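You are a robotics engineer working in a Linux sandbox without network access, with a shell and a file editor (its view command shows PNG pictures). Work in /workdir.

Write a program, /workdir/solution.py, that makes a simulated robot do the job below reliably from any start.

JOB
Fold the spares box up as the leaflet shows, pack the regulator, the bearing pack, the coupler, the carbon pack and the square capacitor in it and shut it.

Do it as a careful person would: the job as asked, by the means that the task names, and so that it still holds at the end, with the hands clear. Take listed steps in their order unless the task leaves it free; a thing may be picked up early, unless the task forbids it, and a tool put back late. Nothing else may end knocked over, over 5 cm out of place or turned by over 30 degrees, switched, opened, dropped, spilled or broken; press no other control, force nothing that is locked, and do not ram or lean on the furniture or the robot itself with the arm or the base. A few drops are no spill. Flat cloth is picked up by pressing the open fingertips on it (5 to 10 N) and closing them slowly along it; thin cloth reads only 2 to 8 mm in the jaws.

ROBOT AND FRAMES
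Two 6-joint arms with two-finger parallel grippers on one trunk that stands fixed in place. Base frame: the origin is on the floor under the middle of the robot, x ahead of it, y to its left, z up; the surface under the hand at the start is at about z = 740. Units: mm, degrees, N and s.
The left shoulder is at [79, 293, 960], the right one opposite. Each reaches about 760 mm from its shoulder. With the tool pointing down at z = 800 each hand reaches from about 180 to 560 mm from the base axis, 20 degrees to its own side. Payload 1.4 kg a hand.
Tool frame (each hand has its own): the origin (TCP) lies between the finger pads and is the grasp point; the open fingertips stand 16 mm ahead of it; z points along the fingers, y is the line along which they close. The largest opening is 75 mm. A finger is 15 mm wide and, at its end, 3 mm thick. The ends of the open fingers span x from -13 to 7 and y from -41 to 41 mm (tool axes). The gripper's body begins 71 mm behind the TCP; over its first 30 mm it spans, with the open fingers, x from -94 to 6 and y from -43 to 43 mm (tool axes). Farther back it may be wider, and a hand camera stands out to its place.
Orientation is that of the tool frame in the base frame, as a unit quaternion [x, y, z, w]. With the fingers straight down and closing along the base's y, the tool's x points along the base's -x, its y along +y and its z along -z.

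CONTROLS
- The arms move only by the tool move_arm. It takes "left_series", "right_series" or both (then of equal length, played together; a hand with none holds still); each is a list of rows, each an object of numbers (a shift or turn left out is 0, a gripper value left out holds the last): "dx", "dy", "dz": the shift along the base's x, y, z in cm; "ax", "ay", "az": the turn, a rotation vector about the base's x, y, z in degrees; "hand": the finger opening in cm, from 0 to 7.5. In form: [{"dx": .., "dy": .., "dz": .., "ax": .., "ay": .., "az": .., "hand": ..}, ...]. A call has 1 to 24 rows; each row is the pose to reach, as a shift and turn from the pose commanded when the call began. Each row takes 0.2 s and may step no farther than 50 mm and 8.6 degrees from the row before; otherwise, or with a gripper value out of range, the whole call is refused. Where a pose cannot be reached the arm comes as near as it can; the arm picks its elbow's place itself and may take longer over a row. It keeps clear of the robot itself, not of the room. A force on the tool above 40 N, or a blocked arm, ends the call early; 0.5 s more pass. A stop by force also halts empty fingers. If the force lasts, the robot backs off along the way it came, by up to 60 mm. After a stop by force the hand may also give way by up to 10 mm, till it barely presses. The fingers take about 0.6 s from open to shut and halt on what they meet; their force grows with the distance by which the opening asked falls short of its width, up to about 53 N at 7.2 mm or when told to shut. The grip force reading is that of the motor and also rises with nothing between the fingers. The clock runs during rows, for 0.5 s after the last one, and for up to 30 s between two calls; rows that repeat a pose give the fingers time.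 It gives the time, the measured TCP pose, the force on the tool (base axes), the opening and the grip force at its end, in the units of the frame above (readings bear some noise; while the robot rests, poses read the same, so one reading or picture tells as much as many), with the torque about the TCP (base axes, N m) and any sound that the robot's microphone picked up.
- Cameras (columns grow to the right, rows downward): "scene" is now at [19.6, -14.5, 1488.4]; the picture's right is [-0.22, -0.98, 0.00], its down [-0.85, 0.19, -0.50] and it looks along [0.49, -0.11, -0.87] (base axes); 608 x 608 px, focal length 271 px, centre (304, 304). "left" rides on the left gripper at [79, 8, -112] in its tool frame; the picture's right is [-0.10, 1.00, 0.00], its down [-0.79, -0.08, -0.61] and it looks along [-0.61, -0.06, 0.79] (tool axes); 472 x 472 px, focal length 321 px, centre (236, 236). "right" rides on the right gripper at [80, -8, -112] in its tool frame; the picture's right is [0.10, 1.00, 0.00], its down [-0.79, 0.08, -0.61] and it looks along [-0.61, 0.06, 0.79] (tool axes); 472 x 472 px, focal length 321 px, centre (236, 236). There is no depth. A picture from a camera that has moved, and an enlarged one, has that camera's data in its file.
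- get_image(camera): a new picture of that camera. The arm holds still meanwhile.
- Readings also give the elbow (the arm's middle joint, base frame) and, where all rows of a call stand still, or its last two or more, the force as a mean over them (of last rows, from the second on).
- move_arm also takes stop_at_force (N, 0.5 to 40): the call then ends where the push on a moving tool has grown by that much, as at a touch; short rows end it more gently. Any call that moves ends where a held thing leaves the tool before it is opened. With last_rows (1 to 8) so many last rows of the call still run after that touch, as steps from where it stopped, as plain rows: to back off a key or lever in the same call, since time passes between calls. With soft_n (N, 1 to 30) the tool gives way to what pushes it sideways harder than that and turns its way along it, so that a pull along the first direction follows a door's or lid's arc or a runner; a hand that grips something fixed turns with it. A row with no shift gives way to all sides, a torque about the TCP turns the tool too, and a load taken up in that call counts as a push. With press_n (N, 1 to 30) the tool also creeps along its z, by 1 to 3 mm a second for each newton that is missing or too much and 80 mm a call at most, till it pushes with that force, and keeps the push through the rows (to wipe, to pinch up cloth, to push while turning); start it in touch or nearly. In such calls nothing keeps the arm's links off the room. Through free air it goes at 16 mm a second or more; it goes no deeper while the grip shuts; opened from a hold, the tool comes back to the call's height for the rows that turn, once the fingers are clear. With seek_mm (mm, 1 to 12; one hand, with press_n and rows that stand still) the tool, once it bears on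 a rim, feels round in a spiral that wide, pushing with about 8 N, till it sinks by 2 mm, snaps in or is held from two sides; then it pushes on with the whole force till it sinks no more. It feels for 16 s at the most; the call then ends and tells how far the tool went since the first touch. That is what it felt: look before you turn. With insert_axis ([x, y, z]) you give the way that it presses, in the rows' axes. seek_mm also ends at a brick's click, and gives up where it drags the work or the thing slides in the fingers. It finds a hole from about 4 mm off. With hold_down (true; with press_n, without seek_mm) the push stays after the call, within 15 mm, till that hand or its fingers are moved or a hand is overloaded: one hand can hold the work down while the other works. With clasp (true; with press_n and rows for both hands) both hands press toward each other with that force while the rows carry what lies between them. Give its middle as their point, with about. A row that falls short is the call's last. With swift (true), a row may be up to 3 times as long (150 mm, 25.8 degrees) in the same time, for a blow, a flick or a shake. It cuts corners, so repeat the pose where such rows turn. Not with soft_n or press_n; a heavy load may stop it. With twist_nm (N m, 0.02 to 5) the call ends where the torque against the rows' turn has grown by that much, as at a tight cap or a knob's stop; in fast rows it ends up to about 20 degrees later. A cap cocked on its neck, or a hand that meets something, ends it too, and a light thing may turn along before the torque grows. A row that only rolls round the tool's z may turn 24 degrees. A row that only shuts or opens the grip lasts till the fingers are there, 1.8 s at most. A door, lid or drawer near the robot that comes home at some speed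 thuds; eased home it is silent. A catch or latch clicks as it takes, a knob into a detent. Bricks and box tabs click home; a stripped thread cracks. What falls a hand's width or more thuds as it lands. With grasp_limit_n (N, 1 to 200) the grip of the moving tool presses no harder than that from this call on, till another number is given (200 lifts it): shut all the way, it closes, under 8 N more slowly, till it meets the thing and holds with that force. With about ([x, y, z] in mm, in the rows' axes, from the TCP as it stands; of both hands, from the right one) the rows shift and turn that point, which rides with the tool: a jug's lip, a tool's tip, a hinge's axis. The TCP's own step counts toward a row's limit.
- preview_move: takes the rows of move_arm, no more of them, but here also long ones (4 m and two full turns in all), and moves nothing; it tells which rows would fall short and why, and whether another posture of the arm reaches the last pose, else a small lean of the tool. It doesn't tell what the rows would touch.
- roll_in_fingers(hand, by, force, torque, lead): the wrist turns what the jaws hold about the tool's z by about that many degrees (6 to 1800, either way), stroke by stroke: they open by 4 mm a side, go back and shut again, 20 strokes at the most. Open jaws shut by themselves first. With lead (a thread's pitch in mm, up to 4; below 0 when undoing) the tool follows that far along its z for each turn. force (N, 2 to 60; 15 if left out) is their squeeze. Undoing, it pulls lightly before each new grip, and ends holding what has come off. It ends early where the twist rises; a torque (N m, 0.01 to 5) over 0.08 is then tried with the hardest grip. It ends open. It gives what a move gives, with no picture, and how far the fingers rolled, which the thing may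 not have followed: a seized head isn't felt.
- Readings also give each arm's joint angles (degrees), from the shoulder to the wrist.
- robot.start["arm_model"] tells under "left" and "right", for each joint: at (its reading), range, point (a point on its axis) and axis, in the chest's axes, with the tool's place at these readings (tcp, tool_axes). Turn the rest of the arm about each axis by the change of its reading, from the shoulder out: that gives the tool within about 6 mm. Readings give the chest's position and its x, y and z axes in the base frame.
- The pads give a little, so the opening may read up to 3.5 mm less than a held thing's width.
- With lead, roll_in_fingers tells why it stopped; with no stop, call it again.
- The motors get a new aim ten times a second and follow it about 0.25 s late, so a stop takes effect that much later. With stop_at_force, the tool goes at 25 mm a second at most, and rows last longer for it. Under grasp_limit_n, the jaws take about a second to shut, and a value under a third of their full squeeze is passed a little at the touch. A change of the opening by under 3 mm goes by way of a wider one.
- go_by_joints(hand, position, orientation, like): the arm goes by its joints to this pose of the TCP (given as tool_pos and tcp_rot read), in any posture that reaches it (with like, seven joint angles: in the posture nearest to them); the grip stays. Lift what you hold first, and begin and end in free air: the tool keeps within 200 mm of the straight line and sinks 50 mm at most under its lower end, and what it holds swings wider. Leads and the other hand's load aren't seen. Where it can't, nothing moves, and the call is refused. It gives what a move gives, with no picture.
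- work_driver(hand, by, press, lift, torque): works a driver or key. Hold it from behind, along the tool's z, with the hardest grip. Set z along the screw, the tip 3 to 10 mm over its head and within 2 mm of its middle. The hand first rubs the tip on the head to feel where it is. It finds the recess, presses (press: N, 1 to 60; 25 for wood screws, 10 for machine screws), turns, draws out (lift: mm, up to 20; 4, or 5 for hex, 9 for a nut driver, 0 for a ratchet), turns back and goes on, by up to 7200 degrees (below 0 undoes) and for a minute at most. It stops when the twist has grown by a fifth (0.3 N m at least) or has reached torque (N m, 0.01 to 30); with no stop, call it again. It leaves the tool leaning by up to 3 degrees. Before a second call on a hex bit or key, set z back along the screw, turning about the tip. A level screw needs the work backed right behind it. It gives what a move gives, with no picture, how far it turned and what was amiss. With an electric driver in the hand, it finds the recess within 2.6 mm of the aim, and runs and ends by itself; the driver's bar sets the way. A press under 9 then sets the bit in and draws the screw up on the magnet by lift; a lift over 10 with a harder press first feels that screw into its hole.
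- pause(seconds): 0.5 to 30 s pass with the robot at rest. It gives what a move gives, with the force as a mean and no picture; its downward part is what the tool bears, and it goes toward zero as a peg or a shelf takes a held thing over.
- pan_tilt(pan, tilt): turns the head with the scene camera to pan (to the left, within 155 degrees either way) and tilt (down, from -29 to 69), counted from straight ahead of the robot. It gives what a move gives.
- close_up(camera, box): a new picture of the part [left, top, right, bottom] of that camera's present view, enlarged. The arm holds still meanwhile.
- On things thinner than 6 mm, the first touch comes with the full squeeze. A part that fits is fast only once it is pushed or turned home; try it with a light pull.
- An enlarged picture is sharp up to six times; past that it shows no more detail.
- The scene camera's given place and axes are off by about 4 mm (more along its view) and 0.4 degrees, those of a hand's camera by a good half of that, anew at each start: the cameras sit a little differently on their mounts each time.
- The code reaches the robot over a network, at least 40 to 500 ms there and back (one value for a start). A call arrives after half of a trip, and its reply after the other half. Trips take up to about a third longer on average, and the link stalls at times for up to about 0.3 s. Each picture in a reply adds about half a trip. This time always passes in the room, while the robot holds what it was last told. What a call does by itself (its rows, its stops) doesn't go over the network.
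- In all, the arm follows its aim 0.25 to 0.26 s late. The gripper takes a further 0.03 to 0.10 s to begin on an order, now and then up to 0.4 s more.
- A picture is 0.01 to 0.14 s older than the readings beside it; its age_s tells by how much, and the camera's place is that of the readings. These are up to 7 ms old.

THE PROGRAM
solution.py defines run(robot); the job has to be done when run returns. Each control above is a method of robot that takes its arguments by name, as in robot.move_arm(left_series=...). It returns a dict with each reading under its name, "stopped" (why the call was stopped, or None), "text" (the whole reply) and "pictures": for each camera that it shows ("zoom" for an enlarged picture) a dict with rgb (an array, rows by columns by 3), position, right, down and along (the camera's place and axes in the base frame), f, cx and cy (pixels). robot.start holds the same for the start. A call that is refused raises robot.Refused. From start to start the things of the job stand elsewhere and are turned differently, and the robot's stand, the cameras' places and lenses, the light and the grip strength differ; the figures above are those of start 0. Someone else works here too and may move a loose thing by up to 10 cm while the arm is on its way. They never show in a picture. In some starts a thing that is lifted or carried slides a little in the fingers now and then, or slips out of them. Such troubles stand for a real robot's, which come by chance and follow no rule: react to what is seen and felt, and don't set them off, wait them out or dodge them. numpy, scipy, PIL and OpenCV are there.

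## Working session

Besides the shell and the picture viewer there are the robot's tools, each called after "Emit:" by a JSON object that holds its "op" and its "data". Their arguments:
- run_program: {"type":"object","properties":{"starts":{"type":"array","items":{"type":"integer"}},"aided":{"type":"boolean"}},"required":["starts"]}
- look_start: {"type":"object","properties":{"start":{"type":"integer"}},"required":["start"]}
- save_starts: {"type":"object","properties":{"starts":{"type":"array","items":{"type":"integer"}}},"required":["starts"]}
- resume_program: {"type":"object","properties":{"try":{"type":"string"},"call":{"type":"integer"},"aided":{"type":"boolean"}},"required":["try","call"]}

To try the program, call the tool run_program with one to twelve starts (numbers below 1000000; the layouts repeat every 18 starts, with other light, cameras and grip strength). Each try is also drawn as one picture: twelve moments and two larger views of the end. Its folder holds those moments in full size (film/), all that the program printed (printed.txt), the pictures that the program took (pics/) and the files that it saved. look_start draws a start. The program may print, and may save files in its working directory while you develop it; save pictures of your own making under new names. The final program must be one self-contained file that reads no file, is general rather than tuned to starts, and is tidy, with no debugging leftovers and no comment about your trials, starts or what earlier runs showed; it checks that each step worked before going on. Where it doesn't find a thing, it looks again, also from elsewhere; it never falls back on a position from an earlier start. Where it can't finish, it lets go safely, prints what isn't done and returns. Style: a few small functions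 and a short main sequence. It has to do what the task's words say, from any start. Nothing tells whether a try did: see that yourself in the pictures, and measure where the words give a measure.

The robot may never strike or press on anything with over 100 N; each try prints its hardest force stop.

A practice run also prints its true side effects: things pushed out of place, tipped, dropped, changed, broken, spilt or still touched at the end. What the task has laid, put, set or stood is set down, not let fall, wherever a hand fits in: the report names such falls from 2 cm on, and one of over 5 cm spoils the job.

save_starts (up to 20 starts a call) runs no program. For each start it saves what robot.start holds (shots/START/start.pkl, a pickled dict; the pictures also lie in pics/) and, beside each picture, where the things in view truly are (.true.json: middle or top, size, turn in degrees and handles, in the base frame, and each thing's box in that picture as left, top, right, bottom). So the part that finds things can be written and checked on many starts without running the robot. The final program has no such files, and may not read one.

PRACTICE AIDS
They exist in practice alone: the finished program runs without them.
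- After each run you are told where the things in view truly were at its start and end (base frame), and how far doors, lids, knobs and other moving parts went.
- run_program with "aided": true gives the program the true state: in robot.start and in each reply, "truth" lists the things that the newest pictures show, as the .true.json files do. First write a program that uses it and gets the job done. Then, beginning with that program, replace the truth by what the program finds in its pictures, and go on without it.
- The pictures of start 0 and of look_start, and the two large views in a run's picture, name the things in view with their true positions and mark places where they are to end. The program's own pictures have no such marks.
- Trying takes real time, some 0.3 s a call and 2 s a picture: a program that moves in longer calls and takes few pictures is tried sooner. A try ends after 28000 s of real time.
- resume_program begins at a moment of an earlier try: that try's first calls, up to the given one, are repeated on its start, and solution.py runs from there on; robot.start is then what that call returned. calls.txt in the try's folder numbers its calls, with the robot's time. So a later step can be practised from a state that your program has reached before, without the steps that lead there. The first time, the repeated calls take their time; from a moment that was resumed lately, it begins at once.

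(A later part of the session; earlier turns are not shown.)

```bash
cd /workdir && cat src/k.py src/box.py src/rig.py
```

```text
import re
from collections import namedtuple
from contextlib import contextmanager, suppress
from functools import partial
from itertools import product

import cv2
import numpy as np
from scipy.spatial.distance import cdist
from scipy.spatial.transform import Rotation

HANDS = ("left", "right")
X, Y, Z = np.eye(3)
CROSS = np.cross(np.eye(3)[:, None], np.eye(3))
TABLE = 740.0
PLATE, TRUNK = ((-70, -410, 880), (156, 410, 893)), 85
BASE = {"left": np.array([60.0, 300, 960]), "right": np.array([60.0, -300, 960])}
SENSE = {"left": np.array([-1, 1, 1, 1, -1, -1]), "right": np.ones(6)}
ZERO = np.array([0, 0, 90, 0, 90, 0])
Q_LOW, Q_HIGH = np.array([-148, -88, -88, -88, -88, -118]), np.array([148, 118, 85, 88, 88, 118])
LINKS = np.array([[20, 0, 0], [0, 0, 264], [245, 0, 60], [74, 0, 0], [0, 0, 0], [182.3, 0, -44]])
AXES = np.array([Z, Y, Y, Y, -Z, X])
FLANGE = np.array([[0, 0, 1], [0, 1, 0], [-1, 0, 0.0]])


def unit(v):
    return v / np.linalg.norm(v, axis=-1, keepdims=True)


def rot(axis, degrees):
    """Rotation matrices about one axis, for one angle or an array of them."""
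    k, t = axis @ CROSS, np.radians(degrees)[..., None, None]
    return np.eye(3) + np.sin(t) * k + (1 - np.cos(t)) * (k @ k)


def polar(radius, degrees):
    return radius * rot(Z, degrees)[..., :2, 0]


def heading(v):
    return np.degrees(np.arctan2(v[..., 1], v[..., 0]))


def best(found):
    return max(found, key=lambda one: one.score)


def rotvec(R):
    return Rotation.from_matrix(R).as_rotvec(degrees=True)


def turn(v):
    return Rotation.from_rotvec(v, degrees=True).as_matrix()


def forward(side, q):
    """Fingertip position, tool axes, joint points and joint axes for joint angles (..., 6)."""
    p, R = np.broadcast_to(BASE[side], q.shape[:-1] + (3,)), np.eye(3)
    points, axes = [], []
    for i in range(6):
        R = R @ rot(AXES[i], q[..., i])
        points.append(p)
        axes.append(R @ AXES[i])
        p = p + R @ LINKS[i]
    return p, R @ FLANGE, np.stack(points, -2), np.stack(axes, -2)


def inverse(side, p, R):
    """Joint angles for fingertip poses, and how many degrees they stay inside the limits."""
    R = R @ FLANGE.T
    w = p - R @ LINKS[5] - BASE[side]
    pan = np.degrees(np.arctan2(w[..., 1], w[..., 0]))
    M = rot(Z, -pan) @ R
    pitch = np.arctan2(-M[..., 2, 0], M[..., 0, 0])
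    a = np.hypot(w[..., 0], w[..., 1]) - LINKS[0, 0] - LINKS[3, 0] * np.cos(pitch)
    b = w[..., 2] + LINKS[3, 0] * np.sin(pitch)
    upper, fore, span = LINKS[1, 2], np.linalg.norm(LINKS[2]), np.hypot(a, b)
    bend = np.arccos(np.clip((span**2 - upper**2 - fore**2) / (2 * upper * fore), -1, 1))
    shoulder = np.arctan2(a, b) - np.arctan2(fore * np.sin(bend), upper + fore * np.cos(bend))
    elbow = bend - np.arctan2(LINKS[2, 0], LINKS[2, 2])
    q = np.degrees(np.stack([np.radians(pan), shoulder, elbow, pitch - shoulder - elbow,
                             -np.arcsin(np.clip(M[..., 1, 0], -1, 1)), np.arctan2(-M[..., 1, 2], M[..., 1, 1])], -1))
    return q, np.minimum(np.minimum(q - Q_LOW, Q_HIGH - q).min(-1), (upper + fore - span - 5) / 2)


def span(x0, x1, y0, y1):
    return [(x0, y0), (x1, y0), (x1, y1), (x0, y1)]


def both_halves(half):
    return half + [(-x, y) for x, y in half[::-1]]


# The flat blank, x to its right side and y to the lid: panel, parent, way out of the parent, crease, outline.
CARD = 3.0
PANELS = {
    "floor": (None, Y, 0, span(-91.5, 91.5, -81.5, 81.5)),
    "front wall": ("floor", -Y, 81.5, span(-92.5, 92.5, -129.6, -81.5)),
    "wall top": ("front wall", -Y, 129.6, span(-89.3, 89.3, -136.2, -129.6)),
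    "inner wall": ("wall top", -Y, 136.2,
                   both_halves([(32, -183), (35, -186), (66, -186), (69, -183), (86, -183), (89, -136.2)])),
    "back wall": ("floor", Y, 81.5, span(-92.5, 92.5, 81.5, 129.6)),
    "lid": ("back wall", Y, 129.6, span(-86.5, 86.5, 129.6, 282.6)),
    "lid flap": ("lid", Y, 282.6, both_halves([(83, 282.6), (71, 324)])),
}
for _hand, _x in (("right", 1), ("left", -1)):
    for _name, _parent, _out, _crease, _outline in (
            ("side", "floor", X * _x, 91.5, span(91.5, 139.8, -78.2, 78.2)),
            ("front ear", _hand + " side", -Y, 78.2,
             [(95.3, -138.7), (128.5, -138.7), (138, -118), (138, -78.2), (95, -78.2)]),
            ("back ear", _hand + " side", Y, 78.2, [(95, 78.2), (138, 78.2), (138, 114), (128, 134), (95, 134)]),
            ("lid wing", "lid", X * _x, 86.5, [(86.5, 136), (95, 138), (102.5, 143), (110, 150.5), (119, 163.5),
                                               (127.4, 180), (127.4, 261.5), (86.5, 278)])):
        PANELS[f"{_hand} {_name}"] = (_parent, _out, _crease, [(x * _x, y) for x, y in _outline[::_x]])
NAMES = list(PANELS)
SIDES, EARS, WINGS = ([name for name in NAMES if kind in name] for kind in ("side", "ear", "wing"))
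FRONT = {"front wall": 90, "wall top": 81, "inner wall": 98, **{name: 90 for name in SIDES + EARS if "back" not in name}}
SLOTS = [span(32, 68.5, -78.2, -73), span(-68.5, -32, -78.2, -73)]

# The estimated state: the box's place and turn, its crease angles, how far each shoulder and the head's camera
# are shifted and turned, and how far each joint is from its reading.
PLACE = [0, 1, 2]
ANGLE = {name: 2 + i for i, name in enumerate(NAMES) if i}
BOX = PLACE + list(ANGLE.values())
MOUNT = {name: list(range(17 + 6 * i, 23 + 6 * i)) for i, name in enumerate(HANDS + ("scene",))}
ERROR = {side: list(range(35 + 6 * i, 41 + 6 * i)) for i, side in enumerate(HANDS)}
FIRST_STATE = np.r_[np.zeros(17), [0, 0, 0, 0, -0.9, 0] * 2, np.zeros(6), [0, 0.5, 0.3, 0, 0, 0] * 2]
FIRST_DOUBT = np.r_[6, 6, 2, np.full(14, 0.1), [10, 4, 2.5, 0.3, 0.3, 0.1] * 2, 3, 3, 4, 0.3, 0.3, 0.3, [0.4, 0.4, 0.4, 2.2, 1.8, 2] * 2]
FINE = np.r_[2, 2, 0.6, np.full(14, 2.5), np.full(18, 99), [99, 99, 99, 0.4, 0.4, 0.6] * 2]


def panel_frames(state):
    """For each panel the turn and shift that take its flat coordinates into the room."""
    frames = {"floor": (rot(Z, state[2]), np.array([state[0], state[1], TABLE + CARD / 2]))}
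    for name in NAMES[1:]:
        parent, out, crease, _ = PANELS[name]
        R, t = frames[parent]
        fold = rot(CROSS[2] @ out, state[ANGLE[name]])
        frames[name] = R @ fold, t + R @ (out - fold @ out) * crease
    return frames


def outline_points(outline, step):
    """Points along a polygon and their outward normals."""
    corners = np.c_[np.array(outline, float), np.zeros(len(outline))]
    for a, b in zip(corners, np.roll(corners, -1, 0)):
        n = int(np.linalg.norm(b - a) / step)
        for k in range(n):
            yield a + (b - a) * (k + 0.5) / n, unit(np.cross(b - a, Z))


def draw_blank():
    """A map of the flat blank at 2 cells a mm that holds each panel's number, and -1 beside the card."""
    cells = np.full((1400, 1400), -1, np.int32)
    for i, outline in [(i, PANELS[name][3]) for i, name in enumerate(NAMES)] + [(-1, slot) for slot in SLOTS]:
        cv2.fillPoly(cells, [np.round(np.array(outline) * 2 + 700).astype(np.int32)], i)
    return cells


BLANK = draw_blank()


def panel_at(flat):
    cell = np.clip(np.round(flat[..., :2] * 2 + 700), 0, 1399).astype(int)
    return BLANK[cell[..., 1], cell[..., 0]]


RIM = [(i, p, n) for i, name in enumerate(NAMES) for p, n in outline_points(PANELS[name][3], 4.5)]
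RIM += [(0, p, -n) for slot in SLOTS for p, n in outline_points(slot, 4.5)]
RIM_PANEL, RIM_POINT, RIM_NORMAL = map(np.array, zip(*RIM))
RIM_CUT = panel_at(RIM_POINT + 1.2 * RIM_NORMAL) < 0


def on_panels(state, panel, flat):
    R, t = map(np.array, zip(*panel_frames(state).values()))
    return np.einsum("nij,nj->ni", R[panel], flat) + t[panel]


def card_hits(state, eye, points):
    """For each panel, the share of the way from the eye to each point at which the sight line meets it."""
    hits = []
    for i, (R, t) in enumerate(panel_frames(state).values()):
        start, way = (eye - t) @ R, (points - eye) @ R
        share = -start[2] / (way[:, 2] + 1e-9)
        hits.append(np.where((share > 0) & (panel_at(start + way * share[:, None]) == i), share, np.inf))
    return np.array(hits)


Step = namedtuple("Step", "tip axes width force", defaults=(np.zeros(3),))
STIFFNESS = np.radians([80, 80, 80, 10, 10, 10]) * 1000
FRICTION = np.array([[-0.42, -1.15, -1.4, -1.05, -1.05, -0.9], [0.42, 1.15, 0.78, 1.35, 1.05, 0.9]])
BACKLASH = np.array([0.18, 0.1, 0, 0.11, 0.1, 0.08])


class Trouble(Exception):
    """A step did not work."""


def other(side):
    return HANDS[side == "left"]


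def joint_load(side, q, force):
    """How far the soft joints must be aimed past their place for a force at the fingertips, and the share of it that they manage."""
    tip, _, points, axes = forward(side, q)
    levers = np.cross(axes, tip[..., None, :] - points)
    load = (levers * force[..., None, :]).sum(-1) / STIFFNESS
    share = 105 / np.maximum(105, np.linalg.norm((np.radians(load)[..., None] * levers).sum(-2), axis=-1))
    return load * share[..., None], share


def friction_scale(q):
    reach = np.hypot(*(forward("left", q)[2][4] - BASE["left"])[:2])
    return np.array([1, np.interp(reach, [330, 500], [1, 1.6]), 1, 1, 1, 1])


class Arm:
    """What one arm reads and what it was last told."""

    def __init__(self, side, reply):
        self.side, self.friction, self.way, self.camera_shift = side, FRICTION.copy(), np.zeros(6), np.zeros(3)
        self.read(reply)
        self.width = self.jaws = self.opening
        self.relax()

    def read(self, reply):
        self.axes = Rotation.from_quat(reply[self.side + "_tcp_rot"]).as_matrix()
        self.tcp = np.array(reply[self.side + "_tool_pos"])
        motors = inverse(self.side, self.tcp + 16 * self.axes[:, 2], self.axes)[0]
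        self.q = self.expected = motors + self.play(motors)
        self.opening, self.grip = reply[self.side + "_width"], reply[self.side + "_gripper_force"]
        self.force, self.moment = np.array(reply[self.side + "_ft_force"]), np.array(reply[self.side + "_moment"])

    def play(self, q):
        """How far the links hang and trail behind their motors."""
        return 0.85 * np.cos(np.radians(q[1:4].sum())) * np.eye(6)[3] - BACKLASH * self.way

    def relax(self):
        self.goal, self.load, self.told, self.aim = self.q, np.zeros(6), self.q, (self.tcp, self.axes)

    def drag(self):
        """How far the joints trail their aims, for the way that each has last turned."""
        return (self.friction.sum(0) + self.way * np.ptp(self.friction, axis=0) * friction_scale(self.expected)) / 2

    def learn_friction(self):
        self.friction += 0.25 * np.clip(self.goal - self.q, -0.6, 0.6) * [self.way == -1, self.way == 1]

    def aims(self, goal, load, width, count):
        """Joint aims and openings on the way to a goal, each set ahead by the friction and the load."""
        for share in np.arange(1, count + 1) / count:
            q = self.goal + (goal - self.goal) * share
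            self.way, self.expected = np.clip(self.way + (q - self.expected) / 0.15, -1, 1), q
            told = q - self.play(q) + self.drag() + self.load + (load - self.load) * share
            yield np.clip(told, Q_LOW + 0.5, Q_HIGH - 0.5), self.width + (width - self.width) * share
        self.goal, self.load, self.width = goal, load, width

    def bridged(self, aims):
        """The aims, with more put in where a row would be too long."""
        return [(q, width) for start, (end, width) in zip([self.told] + [q for q, _ in aims], aims)
                for q in np.linspace(start, end, rows_between(self.side, start, end, 44, 8) + 1)[1:]]

    def rows(self, aims):
        """Rows for move_arm."""
        rows, (start, start_axes) = [], self.aim
        for self.told, width in aims:
            tip, axes = forward(self.side, self.told)[:2]
            self.aim = tip - 16 * axes[:, 2], axes
            self.jaws = np.clip(width, 0, 75) if abs(width - self.jaws) > 3.1 or width >= 75 else self.jaws
            values = *(self.aim[0] - start) / 10, *rotvec(axes @ start_axes.T), self.jaws / 10
            rows.append(dict(zip(("dx", "dy", "dz", "ax", "ay", "az", "hand"), map(float, values))))
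        return rows


def rows_between(side, a, b, mm, degrees):
    tip, axes = forward(side, np.array([a, b]))[:2]
    angle = max(np.linalg.norm(rotvec(axes[1] @ axes[0].T)), np.abs(a - b).max())
    return int(max(np.linalg.norm(tip[1] - tip[0]) / mm, angle / degrees)) + 1


def true_pose(state, side, q):
    tip, axes = forward(side, q + state[ERROR[side]])[:2]
    shift, R = state[MOUNT[side][:3]], turn(state[MOUNT[side][3:]])
    return R @ (tip - BASE[side]) + BASE[side] + shift, R @ axes


def readings_for(state, side, step):
    shift, R = state[MOUNT[side][:3]], turn(state[MOUNT[side][3:]])
    return inverse(side, R.T @ (step.tip - BASE[side] - shift) + BASE[side], R.T @ step.axes)[0] - state[ERROR[side]]


class Rig:
    """The robot, and what is known of it and of the box."""

    def __init__(self, robot):
        self.robot = robot
        self.arms = {side: Arm(side, robot.start) for side in HANDS}
        self.state, self.spread = FIRST_STATE.copy(), np.diag(FIRST_DOUBT**2)
        self.room, self.packed, self.clicks, self.setbacks = None, [], 0, 0

    def doubt(self, index, by):
        self.spread[index, index] += np.square(by)

    def joints(self, side):
        return inverse(side, *self.tool(side)[:2])[0]

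    def tool(self, side):
        return Step(*true_pose(self.state, side, self.arms[side].q), self.arms[side].opening)

    def read(self, reply):
        self.clicks += str(reply.get("heard")).count("click")
        for arm in self.arms.values():
            arm.read(reply)

    def send(self, side, aims, grip):
        """Play joint aims. Where card slips from the jaws the robot goes slack: then both arms take up their aims again."""
        arm, mate = self.arms[side], self.arms[other(side)]
        while aims:
            aims, held = arm.bridged(aims), [(mate.told, mate.width)]
            reply = self.robot.move_arm(**{side + "_series": arm.rows(aims[:24])}, grasp_limit_n=grip)
            self.read(reply)
            stop = reply["stopped"] or ""
            if "left the tool" in stop:
                note(self, "LEFT TOOL")
                for each in (arm, mate):
                    each.told, each.aim = each.q, (each.tcp, each.axes)
                self.send(mate.side, held, 200)
            elif stop or "out of reach" in reply["text"]:
                self.recover(side, bool(stop))
                raise Trouble(f"the {side} arm was stopped: {stop or reply['text'].split('as the arm can')[1][:100]}")
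            aims = aims[int(re.search(r"row (\d+)|$", stop)[1] or 24):]

    def recover(self, side, slack):
        """Find out what the arms are told after a call that ended early."""
        arm = self.arms[side]
        if slack:
            self.arms[other(side)].relax()
        else:
            self.read(self.robot.go_by_joints(hand=side, position=(arm.tcp + 10 * Z).tolist(),
                                              orientation=Rotation.from_matrix(arm.axes).as_quat().tolist()))
        arm.relax()

    def move(self, side, steps, pace=30, grip=200, rest=0):
        """Take a hand through the steps at so many mm a row."""
        arm, aims = self.arms[side], []
        for step in steps:
            goal = readings_for(self.state, side, step)
            load = joint_load(side, goal + self.state[ERROR[side]], step.force)[0]
            count = rows_between(side, arm.goal + arm.load / 3, goal + load / 3, pace, min(7, pace / 2))
            aims += arm.aims(goal, load, step.width, count)
        self.send(side, aims + aims[-1:] * rest, grip)

    def guide(self, side, steps, most, tries=3, near=2.5, pace=10, grip=200):
        """Take a hand through the steps against a load, pushing harder or less as it lags or leads."""
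        force = steps[0].force
        for step in steps:
            for _ in range(tries):
                self.move(side, [step._replace(force=force)], pace, grip)
                tip, _, points, axes = forward(side, self.joints(side))
                levers, miss = np.cross(axes, tip - points), step.tip - tip
                force = force + np.linalg.solve(levers.T @ (levers / np.degrees(STIFFNESS)[:, None]), miss)
                force[2] = min(force[2], 2)
                force *= min(1, most / (np.linalg.norm(force) + 1e-9))
                if np.linalg.norm(miss) < near:
                    break
        tell(self, "guide", side)
        return force
```

```bash
cd /workdir && cat src/see.py src/plan.py src/main.py
```

```text
class View:
    """One picture with its camera, whose place is corrected by the estimated errors."""

    def __init__(self, rig, camera, picture):
        self.camera, self.rgb, self.f = camera, np.asarray(picture["rgb"]), picture["f"]
        self.centre = np.array([picture["cx"], picture["cy"]]) - 0.5
        self.eye = np.array(picture["position"], float)
        self.axes = np.array([picture["right"], picture["down"], picture["along"]]).T
        if camera in HANDS:
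            arm = rig.arms[camera]
            self.eye, self.axes, self.q = (self.eye - arm.tcp) @ arm.axes - 16 * Z + arm.camera_shift, arm.axes.T @ self.axes, arm.q
        self.smooth = cv2.GaussianBlur(self.rgb.astype(np.float32), (0, 0), 0.8)
        self.covered = self.hidden(rig)
        light = self.smooth.sum(2) + 20
        yellow = self.smooth @ np.float32([10, 10, -20]) / light
        self.card = np.clip(yellow - np.median((yellow - np.sign(yellow - 0.9))[self.covered == 0]), -1, 1)
        self.weigh_up(rig, np.dstack([np.log(light) / 0.12, self.card / 0.8])[::2, ::2])

    def weigh_up(self, rig, shades):
        """For every other pixel: its sight line, and how much it speaks for card there and for an edge below and beside it."""
        spots = (np.dstack(np.indices(shades.shape[:2])[::-1]) * 2 - self.centre) / self.f
        self.rays = np.dstack([spots, np.ones(shades.shape[:2])]).astype(np.float32)
        eye, axes = self.pose(rig.state)
        sight, clear = self.rays @ axes.T, self.covered[::2, ::2] == 0
        on_table = rig.room.inside_edge(eye + sight * (TABLE - eye[2]) / sight[..., 2:]) > 0 if rig.room else 1
        self.worth = np.minimum(self.card[::2, ::2], on_table) * clear
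        steps = [np.linalg.norm(shades - np.roll(shades, 1, axis), axis=2) for axis in (0, 1)]
        self.edges = [(cv2.GaussianBlur(np.minimum(step, 1.5), (0, 0), 1) - 0.3) * clear for step in steps]

    def pose(self, state):
        if self.camera == "scene":
            return self.eye + state[MOUNT["scene"][:3]], turn(state[MOUNT["scene"][3:]]) @ self.axes
        tip, axes = true_pose(state, self.camera, self.q)
        return tip + axes @ self.eye, axes @ self.axes

    def project(self, state, points):
        eye, axes = self.pose(state)
        local = (points - eye) @ axes
        return self.centre + self.f * local[..., :2] / np.maximum(local[..., 2:], 1)

    def hidden(self, rig):
        """The pixels that the robot itself may cover."""
        mask, state = np.zeros(self.rgb.shape[:2], np.uint8), rig.state
        eye, axes = self.pose(state)
        for side in HANDS:
            for centre, radius in zip(*standing(rig, side)):
                if side != self.camera and (centre - eye) @ axes[:, 2] > radius + 15:
                    ring = self.project(state, centre + (radius + 8) * SPHERE)
                    cv2.fillConvexPoly(mask, cv2.convexHull(ring.astype(np.int32)), 1)
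        if self.camera == "scene":
            plate = np.c_[span(-70, 162, -415, 415), np.full(4, 893)]
            cv2.fillConvexPoly(mask, self.project(state, plate).astype(np.int32), 1)
        else:
            tip, R, width, _ = rig.tool(self.camera)
            for solid in (FINGER + width / 2 * Y, (FINGER + width / 2 * Y) * (1, -1, 1), PALM):
                cv2.fillConvexPoly(mask, cv2.convexHull(self.project(state, tip + solid @ R.T).astype(np.int32)), 1)
        return mask


SPHERE = unit(np.array([p for p in np.ndindex(4, 4, 4)]) - 1.5)
FINGER = np.array([(x, y, z) for back, thick, z in ((-10, 6, 4), (-54, 18, -46), (-98, 30, -76)) for x in (10, back) for y in (-4, thick)])
PALM = np.array(list(product((-98, 10), (-72, 72), (-68, -100))))
FINGER_BALLS = np.array([[0, 2, -7, 7], [-8, 4, -28, 14], [-22, 8, -58, 24], [-65, 8, -72, 20]])
HAND_BALLS = np.array([[-14, 24, -102, 26], [-14, -24, -102, 26], [-74, 24, -102, 26], [-74, -24, -102, 26],
                       [-44, 0, -140, 34], [80, 0, -128, 24], [40, 0, -130, 14]])


def balls(side, q, width):
    """Centres and radii of balls that cover an arm, fingers first."""
    tip, R, points, axes = forward(side, q)
    centres = [tip + R @ (x, y * s, z) + R[..., 1] * np.asarray(width)[..., None] * s / 2
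               for x, y, z, _ in FINGER_BALLS for s in (1, -1)]
    centres += [tip + R @ ball[:3] for ball in HAND_BALLS]
    shoulder, elbow, wrist, hub = (points[..., i, :] for i in range(1, 5))
    centres += [hub, hub - 60 * axes[..., 4, :], wrist + 25 * axes[..., 3, :], wrist - 25 * axes[..., 3, :]]
    centres += [wrist + (elbow - wrist) * t for t in (0.2, 0.4, 0.6, 0.8, 1)]
    centres += [elbow + (shoulder - elbow) * t for t in (0.25, 0.5, 0.75, 1)]
    radii = np.r_[FINGER_BALLS[:, 3].repeat(2), HAND_BALLS[:, 3], 36, 38, 38, 38, 42, 45, 50, 60, 65, 50, 50, 50, 55]
    return np.stack(centres, -2), radii


def sample(image, pixels, outside):
    pixels = pixels.astype(np.float32)
    return cv2.remap(image, pixels[..., 0], pixels[..., 1], cv2.INTER_LINEAR, borderValue=outside)


def render(view, state):
    """Which panel every other pixel should show (-1 for none), and how unlike any two panels should look."""
    eye, axes = view.pose(state)
    shape, rays = view.worth.shape, view.rays.reshape(-1, 3)
    nearest, shown, faces = np.zeros(len(rays), np.float32), np.full(len(rays), -1, np.int8), []
    for i, (R, t) in enumerate(panel_frames(state).values()):
        R, t = axes.T @ R, (t - eye) @ axes
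        corners = PANELS[NAMES[i]][3] @ R.T[:2] + t
        pixels = view.centre + view.f * corners[:, :2] / np.maximum(corners[:, 2:], 5)
        inside = np.flatnonzero(cv2.fillPoly(np.zeros(shape, np.uint8), [np.int32(pixels * 4)], 1, shift=3).view(bool))
        nearness = rays.take(inside, 0) @ np.float32(R[:, 2] / (t @ R[:, 2]))
        first = nearness > nearest[inside]
        nearest[inside[first]], shown[inside[first]] = nearness[first], i
        faces.append(R[:, 2] * np.sign(t @ R[:, 2]))
    return shown.reshape(shape), np.minimum(1, cdist(*[faces + [0 * Z]] * 2))


def agreement(views, state):
    """How well some pictures show card and edges where the state has them."""
    score = 0
    for view in views:
        shown, unlike = render(view, state)
        score += view.worth[shown >= 0].sum() / 100
        for axis, edges in enumerate(view.edges):
            beside = np.roll(shown, 1, axis)
            border = np.flatnonzero(shown != beside)
            score += unlike[shown.flat[border], beside.flat[border]] @ edges.flat[border] / 10
    return score


def visible_rim(view, state):
    """The rim points in sight, each on the face that forms the outline, with its normal in the picture."""
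    eye = view.pose(state)[0]
    at = lambda shift: on_panels(state, RIM_PANEL, RIM_POINT + shift)
    middle = at(0)
    sight = unit(middle - eye)
    outward = unit(np.cross(at(np.cross(Z, RIM_NORMAL)) - middle, sight))
    outward *= np.sign(((at(RIM_NORMAL) - middle) * outward).sum(1))[:, None]
    up = ((at(Z) - middle) * outward).sum(1)[:, None]
    ahead = ((at(RIM_NORMAL) - middle) * outward).sum(1)[:, None]
    shift = CARD / 2 * np.where(RIM_CUT[:, None], np.sign(up) * Z, up * Z + ahead * RIM_NORMAL)
    point = at(shift)
    pixels = view.project(state, point)
    normal = unit(view.project(state, point + outward) - pixels + 1e-9)
    first = np.minimum(*[card_hits(state, eye, point + outward * mm).min(0) for mm in (0.7, 3.5)])
    return RIM_POINT + shift, pixels, normal, first


def match_rim(view, state, reach):
    """Pairs of a point on the card's outline and the edge found for it within so many pixels."""
    flat, pixels, normal, behind = visible_rim(view, state)
    along = np.arange(-reach - 1, reach + 1.1, 0.5)
    line = pixels[:, None] + along[:, None] * normal[:, None]
    card = np.where(sample(view.covered, line, 1) > 0, np.nan, sample(view.card, line, np.nan))
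    drop = np.nan_to_num(card[:, :-4] - card[:, 4:])
    due = np.isinf(behind) & ~np.isnan(card[:, len(along) // 2])
    found, edge = due & (drop.max(1) > 0.5), pixels + along[drop.argmax(1) + 2, None] * normal
    return RIM_PANEL[found], flat[found], edge[found], normal[found], due.sum()


def fit(views, state, prior, spread):
    """Refine a state until the card's outline lies on the edges in the pictures. Give it, its spread and the share that does."""
    weight = np.linalg.inv(spread)
    for reach in (10, 6, 4, 3):
        matches = [match_rim(view, state, reach) for view in views]
        miss = lambda s: np.concatenate([((view.project(s, on_panels(s, panel, flat)) - edge) * normal).sum(1)
                                         for view, (panel, flat, edge, normal, _) in zip(views, matches)])
        base = miss(state)
        slope = np.array([(miss(state + 0.01 * e) - base) / 0.01 for e in np.eye(len(state))]).T
        change = np.zeros(len(state))
        for scale in np.geomspace(reach, max(0.7, reach / 8), 6):
            trust = slope.T / (1 + ((base + slope @ change) / scale) ** 2) / max(3, reach) ** 2
            change = np.linalg.solve(trust @ slope + weight, weight @ (prior - state) - trust @ base)
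        state = state + change
    fitting, due = np.sum(np.abs(base + slope @ change) < 1.5), sum(match[-1] for match in matches)
    return state, np.linalg.inv(trust @ slope + weight), (fitting + 10) / (due + 10)


def scene_view(rig, points):
    """An enlarged picture from the head that holds these points."""
    pixels = rig.overview.project(rig.state, points)
    size = len(rig.overview.rgb)
    side = int(np.clip(np.ptp(pixels, axis=0).max() + 24, size / 6, size))
    left, top = np.clip((pixels.min(0) + pixels.max(0) - side) / 2, 0, size - side).astype(int).tolist()
    reply = rig.robot.close_up(camera="scene", box=[left, top, left + side, top + side])
    return View(rig, "scene", reply["pictures"]["zoom"])


def hand_view(rig, side):
    rig.doubt(ERROR[side], [0.13, 0.13, 0.13, 0.22, 0.22, 0.22])
    return View(rig, side, rig.robot.get_image(camera=side)["pictures"][side])


def search(views, guess, doubt):
    """Set the doubtful numbers of a state, one at a time and ever more finely, to what agrees best with the pictures."""
    state, wrists = guess, [i for view in views for i in ERROR.get(view.camera, [])]
    from_head = [view for view in views if view.camera == "scene"]
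    for level, coarse in enumerate((2, 1.6, 1)):
        for i in PLACE + sorted([*ANGLE.values(), *wrists], key=lambda i: -doubt[i] / FINE[i]):
            if doubt[i] > FINE[i] * (1.5, 1, 1)[level]:
                step, angle = FINE[i] * coarse, i in ANGLE.values()
                count = int(max(1, 130 / step if angle and level == 1 and from_head else (3.5, 1.5, 0)[level] * doubt[i] / step))
                tries = state + np.outer(np.arange(-count, count + 1) * step, np.arange(len(state)) == i)
                tries = [each for each in tries if not angle or -4 < each[i] < 125 or each[i] == state[i]]
                judges = from_head if from_head and i in PLACE and level < 2 else views
                state = max(tries, key=lambda s: agreement(judges, s) - np.log1p(((s[i] - guess[i]) / doubt[i]) ** 2 / 2))
    return state


def estimate(rig, views, priors=()):
    """Update the state from some pictures, by the prior that suits them best, and tell what share of the outline fits."""
    found = [(search(views, state, np.sqrt(np.diag(spread))), state, spread) for state, spread in priors or [(rig.state, rig.spread)]]
    state, prior, spread = max(found, key=lambda each: agreement(views, each[0]))
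    state, spread, share = fit(views, state, with_angles(prior, {name: state[i] for name, i in ANGLE.items()}), spread)
    if share > 0.3:
        rig.state, rig.spread = state, spread
    judge(rig, share)
    return share


def box_view(rig):
    return scene_view(rig, on_panels(rig.state, RIM_PANEL, RIM_POINT))


def camera_shift(views):
    """How far a hand's camera is from its given place, by where some of its pictures show the open fingertips."""
    view, light = views[0], np.median([view.smooth.sum(2) for view in views], axis=0)
    across, misses = 0.04 * np.eye(3), 0
    for tip in np.array([(4.3, -39.6, 1), (4.3, 39.6, 1)]) - view.eye:
        spot = (tip @ view.axes)[:2] / (tip @ view.axes[:, 2])
        patch = cv2.getRectSubPix(light, (31, 31), tuple(view.centre + view.f * spot))
        finger = np.argwhere(largest(patch < (np.median(patch[:8]) + np.quantile(patch[-4:], 0.2)) / 2))
        top = finger[finger[:, 0] <= finger[0, 0] + 2].mean(0)[::-1] - 15
        sight = view.axes @ unit(np.r_[spot + top / view.f, 1])
        across, misses = across + np.eye(3) - np.outer(sight, sight), misses + tip - sight * (sight @ tip)
    return np.clip(np.linalg.solve(across, misses), -4, 4)


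def to_block(points, low, high):
    return np.linalg.norm(points - np.clip(points, low, high), axis=-1)


def to_robot(points):
    return np.minimum(to_block(points, *PLATE), np.linalg.norm(points[..., :2], axis=-1) - TRUNK)


def off_plate(centres, radii):
    return (to_block(centres[..., 8:-4, :], *PLATE) - np.maximum(radii[8:-4], 40)).min(-1) - 34


def freedom(rig, side, q, width, avoid=None, beside=None):
    """The least room, in mm, that an arm has at these joint angles: to the robot, the room and what it must avoid."""
    centres, radii = balls(side, q, width)
    room = np.minimum(off_plate(centres, radii), (rig.room.distance(centres[..., :-4, :]) - radii[:-4]).min(-1))
    room = np.minimum(room, 3 * (centres[..., 4:, 2] - TABLE - radii[4:] + 5).min(-1))
    for spots, size in filter(None, (avoid, beside, rig.room.things())):
        gaps = cdist(centres.reshape(-1, 3), spots) - size
        room = np.minimum(room, (gaps.min(1).reshape(centres.shape[:-1]) - radii).min(-1))
    return room


SPOTS = np.r_[RIM_POINT[::3], [(x, y, 0) for x in range(-60, 61, 30) for y in range(160, 270, 30)]]
SPOT_PANEL = np.r_[RIM_PANEL[::3], np.full(20, NAMES.index("lid"))]


def card_spots(state, but=()):
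    """The raised panels, as things to keep clear of."""
    spots = on_panels(state, SPOT_PANEL, SPOTS)
    keep = (spots[:, 2] > TABLE + 8) & ~np.isin(SPOT_PANEL, [NAMES.index(name) for name in but])
    return (spots[keep], -6) if keep.any() else None


def postures(side, steps):
    """Joint angles, their slack, the openings and the forces along a path, or along many paths at once."""
    tips, axes = (np.stack(np.broadcast_arrays(*(step[i] for step in steps)), -2 - i) for i in (0, 1))
    return *inverse(side, tips, axes), *(np.array([step[i] for step in steps], float) for i in (2, 3))


def ease(rig, side, steps, avoid=None, beside=None):
    """How easily an arm takes a path, from 0 (just so) to 20 (with room to spare)."""
    q, slack, widths, forces = postures(side, steps)
    score = np.array(np.minimum(2 * (slack.min(-1) - 2), 20))
    for room in (lambda q: off_plate(*balls(side, q + joint_load(side, q, forces)[0], widths)),
                 lambda q: np.where(forces[:, 2] < -10, rig.room.inside_edge(forward(side, q)[0]) - 25, 99),
                 lambda q: np.interp(joint_load(side, q, forces)[1], (0.5, 0.85, 1), (-4, 3, 20)),
                 lambda q: freedom(rig, side, q, widths, avoid, beside)):
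        hopeful = score >= min(-10, score.max())
        score[hopeful] = np.minimum(score[hopeful], room(q[hopeful]).min(-1))
        score[~hopeful] -= 100
    return score


def swept(side, steps, margin):
    q, _, widths, _ = postures(side, steps)
    centres, radii = balls(side, q, widths)
    return centres.reshape(-1, 3), np.tile(radii, len(steps)) + margin


# A plan's path gives, for a state of the box, the hand's steps in stages.
Plan = namedtuple("Plan", "score side path")
DISLIKE = dict(along=1.5, skew=8, lean=5, sway=3, first=1.5, last=4, x=1.5, y=2, twist=5, tilt=3, short=3)


def plans(rig, state, maker, choices, touches=(), sides=HANDS, beside=None):
    """The easiest ways, best first, to take a path: by which hand and with which of the choices."""
    table = np.array(list(product(*choices.values())), float)
    cost = np.abs(table) / (np.abs(table).max(0) + 1e-9) @ [DISLIKE.get(name, 0) for name in choices]
    cost, found = cost + rig.setbacks * np.random.default_rng(rig.setbacks).random(len(cost)) * 4, []
    for side in sides:
        steps = sum(maker(state, side, **dict(zip(choices, table.T))), [])
        scores = ease(rig, side, steps, card_spots(state, touches), beside) - (cost - cost.min())
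        found += [Plan(scores[i], side, partial(maker, side=side, **dict(zip(choices, table[i])))) for i in np.argsort(-scores)[:5]]
    return sorted(found, key=lambda plan: -plan.score)


def worst(team):
    return min(plan.score for plan in team)


def single(rig, maker, choices, touches):
    """A planner for work that takes one hand."""
    return lambda state: plans(rig, state, maker, choices, touches)[:1]


def standing(rig, side):
    return balls(side, rig.joints(side), rig.arms[side].opening)


def raised(step, by):
    return step._replace(tip=step.tip + by * Z, force=np.zeros(3))


def drawn_back(step, by):
    return step._replace(tip=step.tip - by * step.axes[..., 2], force=np.zeros(3))


def travel(rig, side, goal, grip=200):
    """Take a hand through free air to a pose, by the lowest way that is clear."""
    start, end = rig.joints(side), inverse(side, goal.tip, goal.axes)[0]
    ways, shares = [], np.r_[1:12, 11.6, 11.9, 12][:, None] / 12
    for lift, swing in product((0, 6, 12, 20, 30, 42), (0, 15, 35)):
        detour = np.array([swing * np.sign(BASE[side][1]), -lift, -lift / 4, lift / 2, 0, 0])
        q = start + (end - start) * (1 - np.cos(np.pi * shares)) / 2 + detour * np.sin(np.pi * shares)
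        q = np.clip(q, Q_LOW + 2, Q_HIGH - 2)
        poses = forward(side, q)[:2]
        room = freedom(rig, side, q, np.full(len(q), goal.width), card_spots(rig.state), standing(rig, other(side)))
        room[inverse(side, *poses)[1] < 0] = -100
        ways.append((np.sum(np.minimum(room - 25, 0) ** 2) + lift + swing, poses))
    rig.move(side, [Step(*pose, goal.width) for pose in zip(*min(ways, key=lambda way: way[0])[1])], 40, grip)
    rig.arms[side].learn_friction()


def parked(side, pan):
    return Step(*forward(side, np.array([pan, -45, 25, 55, 0, 0]))[:2], 75)


def parking(rig, side):
    return parked(side, heading(-rig.room.edge[0]) + (45 if side == "left" else 0))._replace(width=rig.arms[side].width)


def away(rig, side):
    return np.linalg.norm(parking(rig, side).tip - rig.tool(side).tip)


def park(rig, *sides):
    """Draw arms back to where they hide least of the table."""
    for side in sides:
        if away(rig, side) > 30:
            travel(rig, side, parking(rig, side))


def approach(rig, plan):
    """Go to the head of a planned path, look from there, and give the path for what is seen."""
    travel(rig, plan.side, plan.path(rig.state)[0][0])
    if estimate(rig, [hand_view(rig, plan.side)]) < 0.3:
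        raise Trouble("the box is not where it was")
    return plan.path(rig.state)


def unsettled(rig, state, name, shove):
    """A state, and its spread after work on a flap that may have shoved the box by so many mm."""
    def doubt_of(each):
        if each in FRONT and state[ANGLE["inner wall"]] > 80:
            return 0.8
        near = name is not None and each in family(name)
        return 30 if each == name else (3, 8)[near] if abs(state[ANGLE[each]]) > 4 else (0.4, 1)[near]
    spread = rig.spread.copy()
    spread[BOX] = spread[:, BOX] = 0
    spread[BOX, BOX] = np.square([shove, shove, 0.4 * shove, *map(doubt_of, ANGLE)])
    return state, spread


def review(rig, name=None, hope=None):
    """See where the box is and whether it is folded as hoped: from where the hands have left off, and from the head."""
    views = [hand_view(rig, side) for side in HANDS if away(rig, side) > 30]
    park(rig, *HANDS)
    for shove in (10, 25, 50):
        guesses = [rig.state] + [with_angles(rig.state, angles) for angles in [hope] if angles]
        if estimate(rig, views + [box_view(rig)], [unsettled(rig, guess, name, shove) for guess in guesses]) > 0.5:
            return tell(rig, "RESULT")
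        views = []
    raise Trouble("the box is not to be seen")


def withdraw(rig):
    """Let go with both hands and lift them clear."""
    for side in HANDS:
        here = rig.tool(side)
        if here.tip[2] < TABLE + 130:
            loose = here._replace(width=min(75, here.width + 14))
            ways = [[loose, raised(drawn_back(loose, back), up)] for back, up in ((0, 90), (45, 55), (80, 0), (35, 20))]
            with suppress(Trouble):
                rig.move(side, max(ways, key=lambda way: min(5, ease(rig, side, way[1:]))), 12)


def fold(rig, name, least, way, tries=5, **how):
    """Work on a flap in some way until it rests at this angle at least."""
    setbacks = 0
    while (before := flap(rig.state, name)[1]) < least:
        if not tries:
            raise Trouble(f"the {name} does not stay folded")
        stage(rig, way, name)
        try:
            hope = way(rig, name, **how)
        except Trouble as trouble:
            print(f"{name}: {trouble}")
            hope = withdraw(rig)
        review(rig, name, hope)
        tries, setbacks = tries - 1, setbacks + (flap(rig.state, name)[1] < before + 2)
        rig.setbacks = setbacks
    rig.setbacks = 0


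def handle(rig, name, way, done, tries=6):
    """Move a part in some way until that has worked, and find it anew after any mishap."""
    for _ in range(tries):
        stage(rig, way, name)
        try:
            way(rig, name)
            park(rig, *HANDS)
            if done(name):
                return
        except Trouble as trouble:
            print(trouble)
            withdraw(rig)
            park(rig, *HANDS)
            locate(rig, name)
    raise Trouble(f"the {name} could not be moved")


def clear_table(rig, stops=((380, -110, 115), (380, -110, 175))):
    for name in 2 * sorted(set(KINDS) - set(rig.packed), key=lambda name: to_box(rig, rig.room.parts[name].centre[None])):
        handle(rig, name, partial(clear_away, stops=stops), bool)


def easiest_first(rig, names, planner):
    left = list(names)
    while left:
        left.sort(key=lambda name: worst(planner(rig, name)(rig.state)))
        yield left.pop()


def raise_side(rig, name):
    return peel(rig, name) if rig.state[ANGLE[name]] < 11 else squeeze(rig, name, 152)


def fold_sides(rig):
    for name in easiest_first(rig, SIDES, peel_planner):
        fold(rig, name, 81, raise_side, tries=12)


def fold_ears(rig):
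    for name in easiest_first(rig, EARS, ear_planner):
        fold(rig, name, 80, push_ear)


def snap(rig, name):
    fold(rig, "front wall", 24, raise_wall)
    squeeze(rig, name, 125, snap_path)
    return {"front wall": 10, name: 56}


def fold_front(rig):
    if rig.state[ANGLE["wall top"]] < 20:
        fold(rig, "front wall", 9, bow, peak=55)
    fold(rig, "wall top", 20, snap)
    fold(rig, "wall top", 58, squeeze, tries=6, peak=130)
    fold(rig, "front wall", 30, raise_wall)
    fold(rig, "wall top", 170, roll_wall)


def fold_lid(rig):
    fold(rig, "back wall", 16, bow, peak=70)
    for name in easiest_first(rig, WINGS + ["lid flap"], grab_planner):
        fold(rig, name, 20, grab)
    for name in WINGS:
        fold(rig, name, 91, squeeze, tries=7, peak=162)
    fold(rig, "lid flap", 58, squeeze, peak=120)


def pack_parts(rig):
    arrange(rig, pack_planner(rig))
    for name in KINDS:
        if name not in rig.packed:
            handle(rig, name, pack, partial(in_box, rig))
            rig.packed.append(name)


def shut_lid(rig):
    fold(rig, "lid", 82, shut, tries=1)


STAGES = calibrate, clear_table, fold_sides, fold_ears, fold_front, fold_lid, pack_parts, shut_lid
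```

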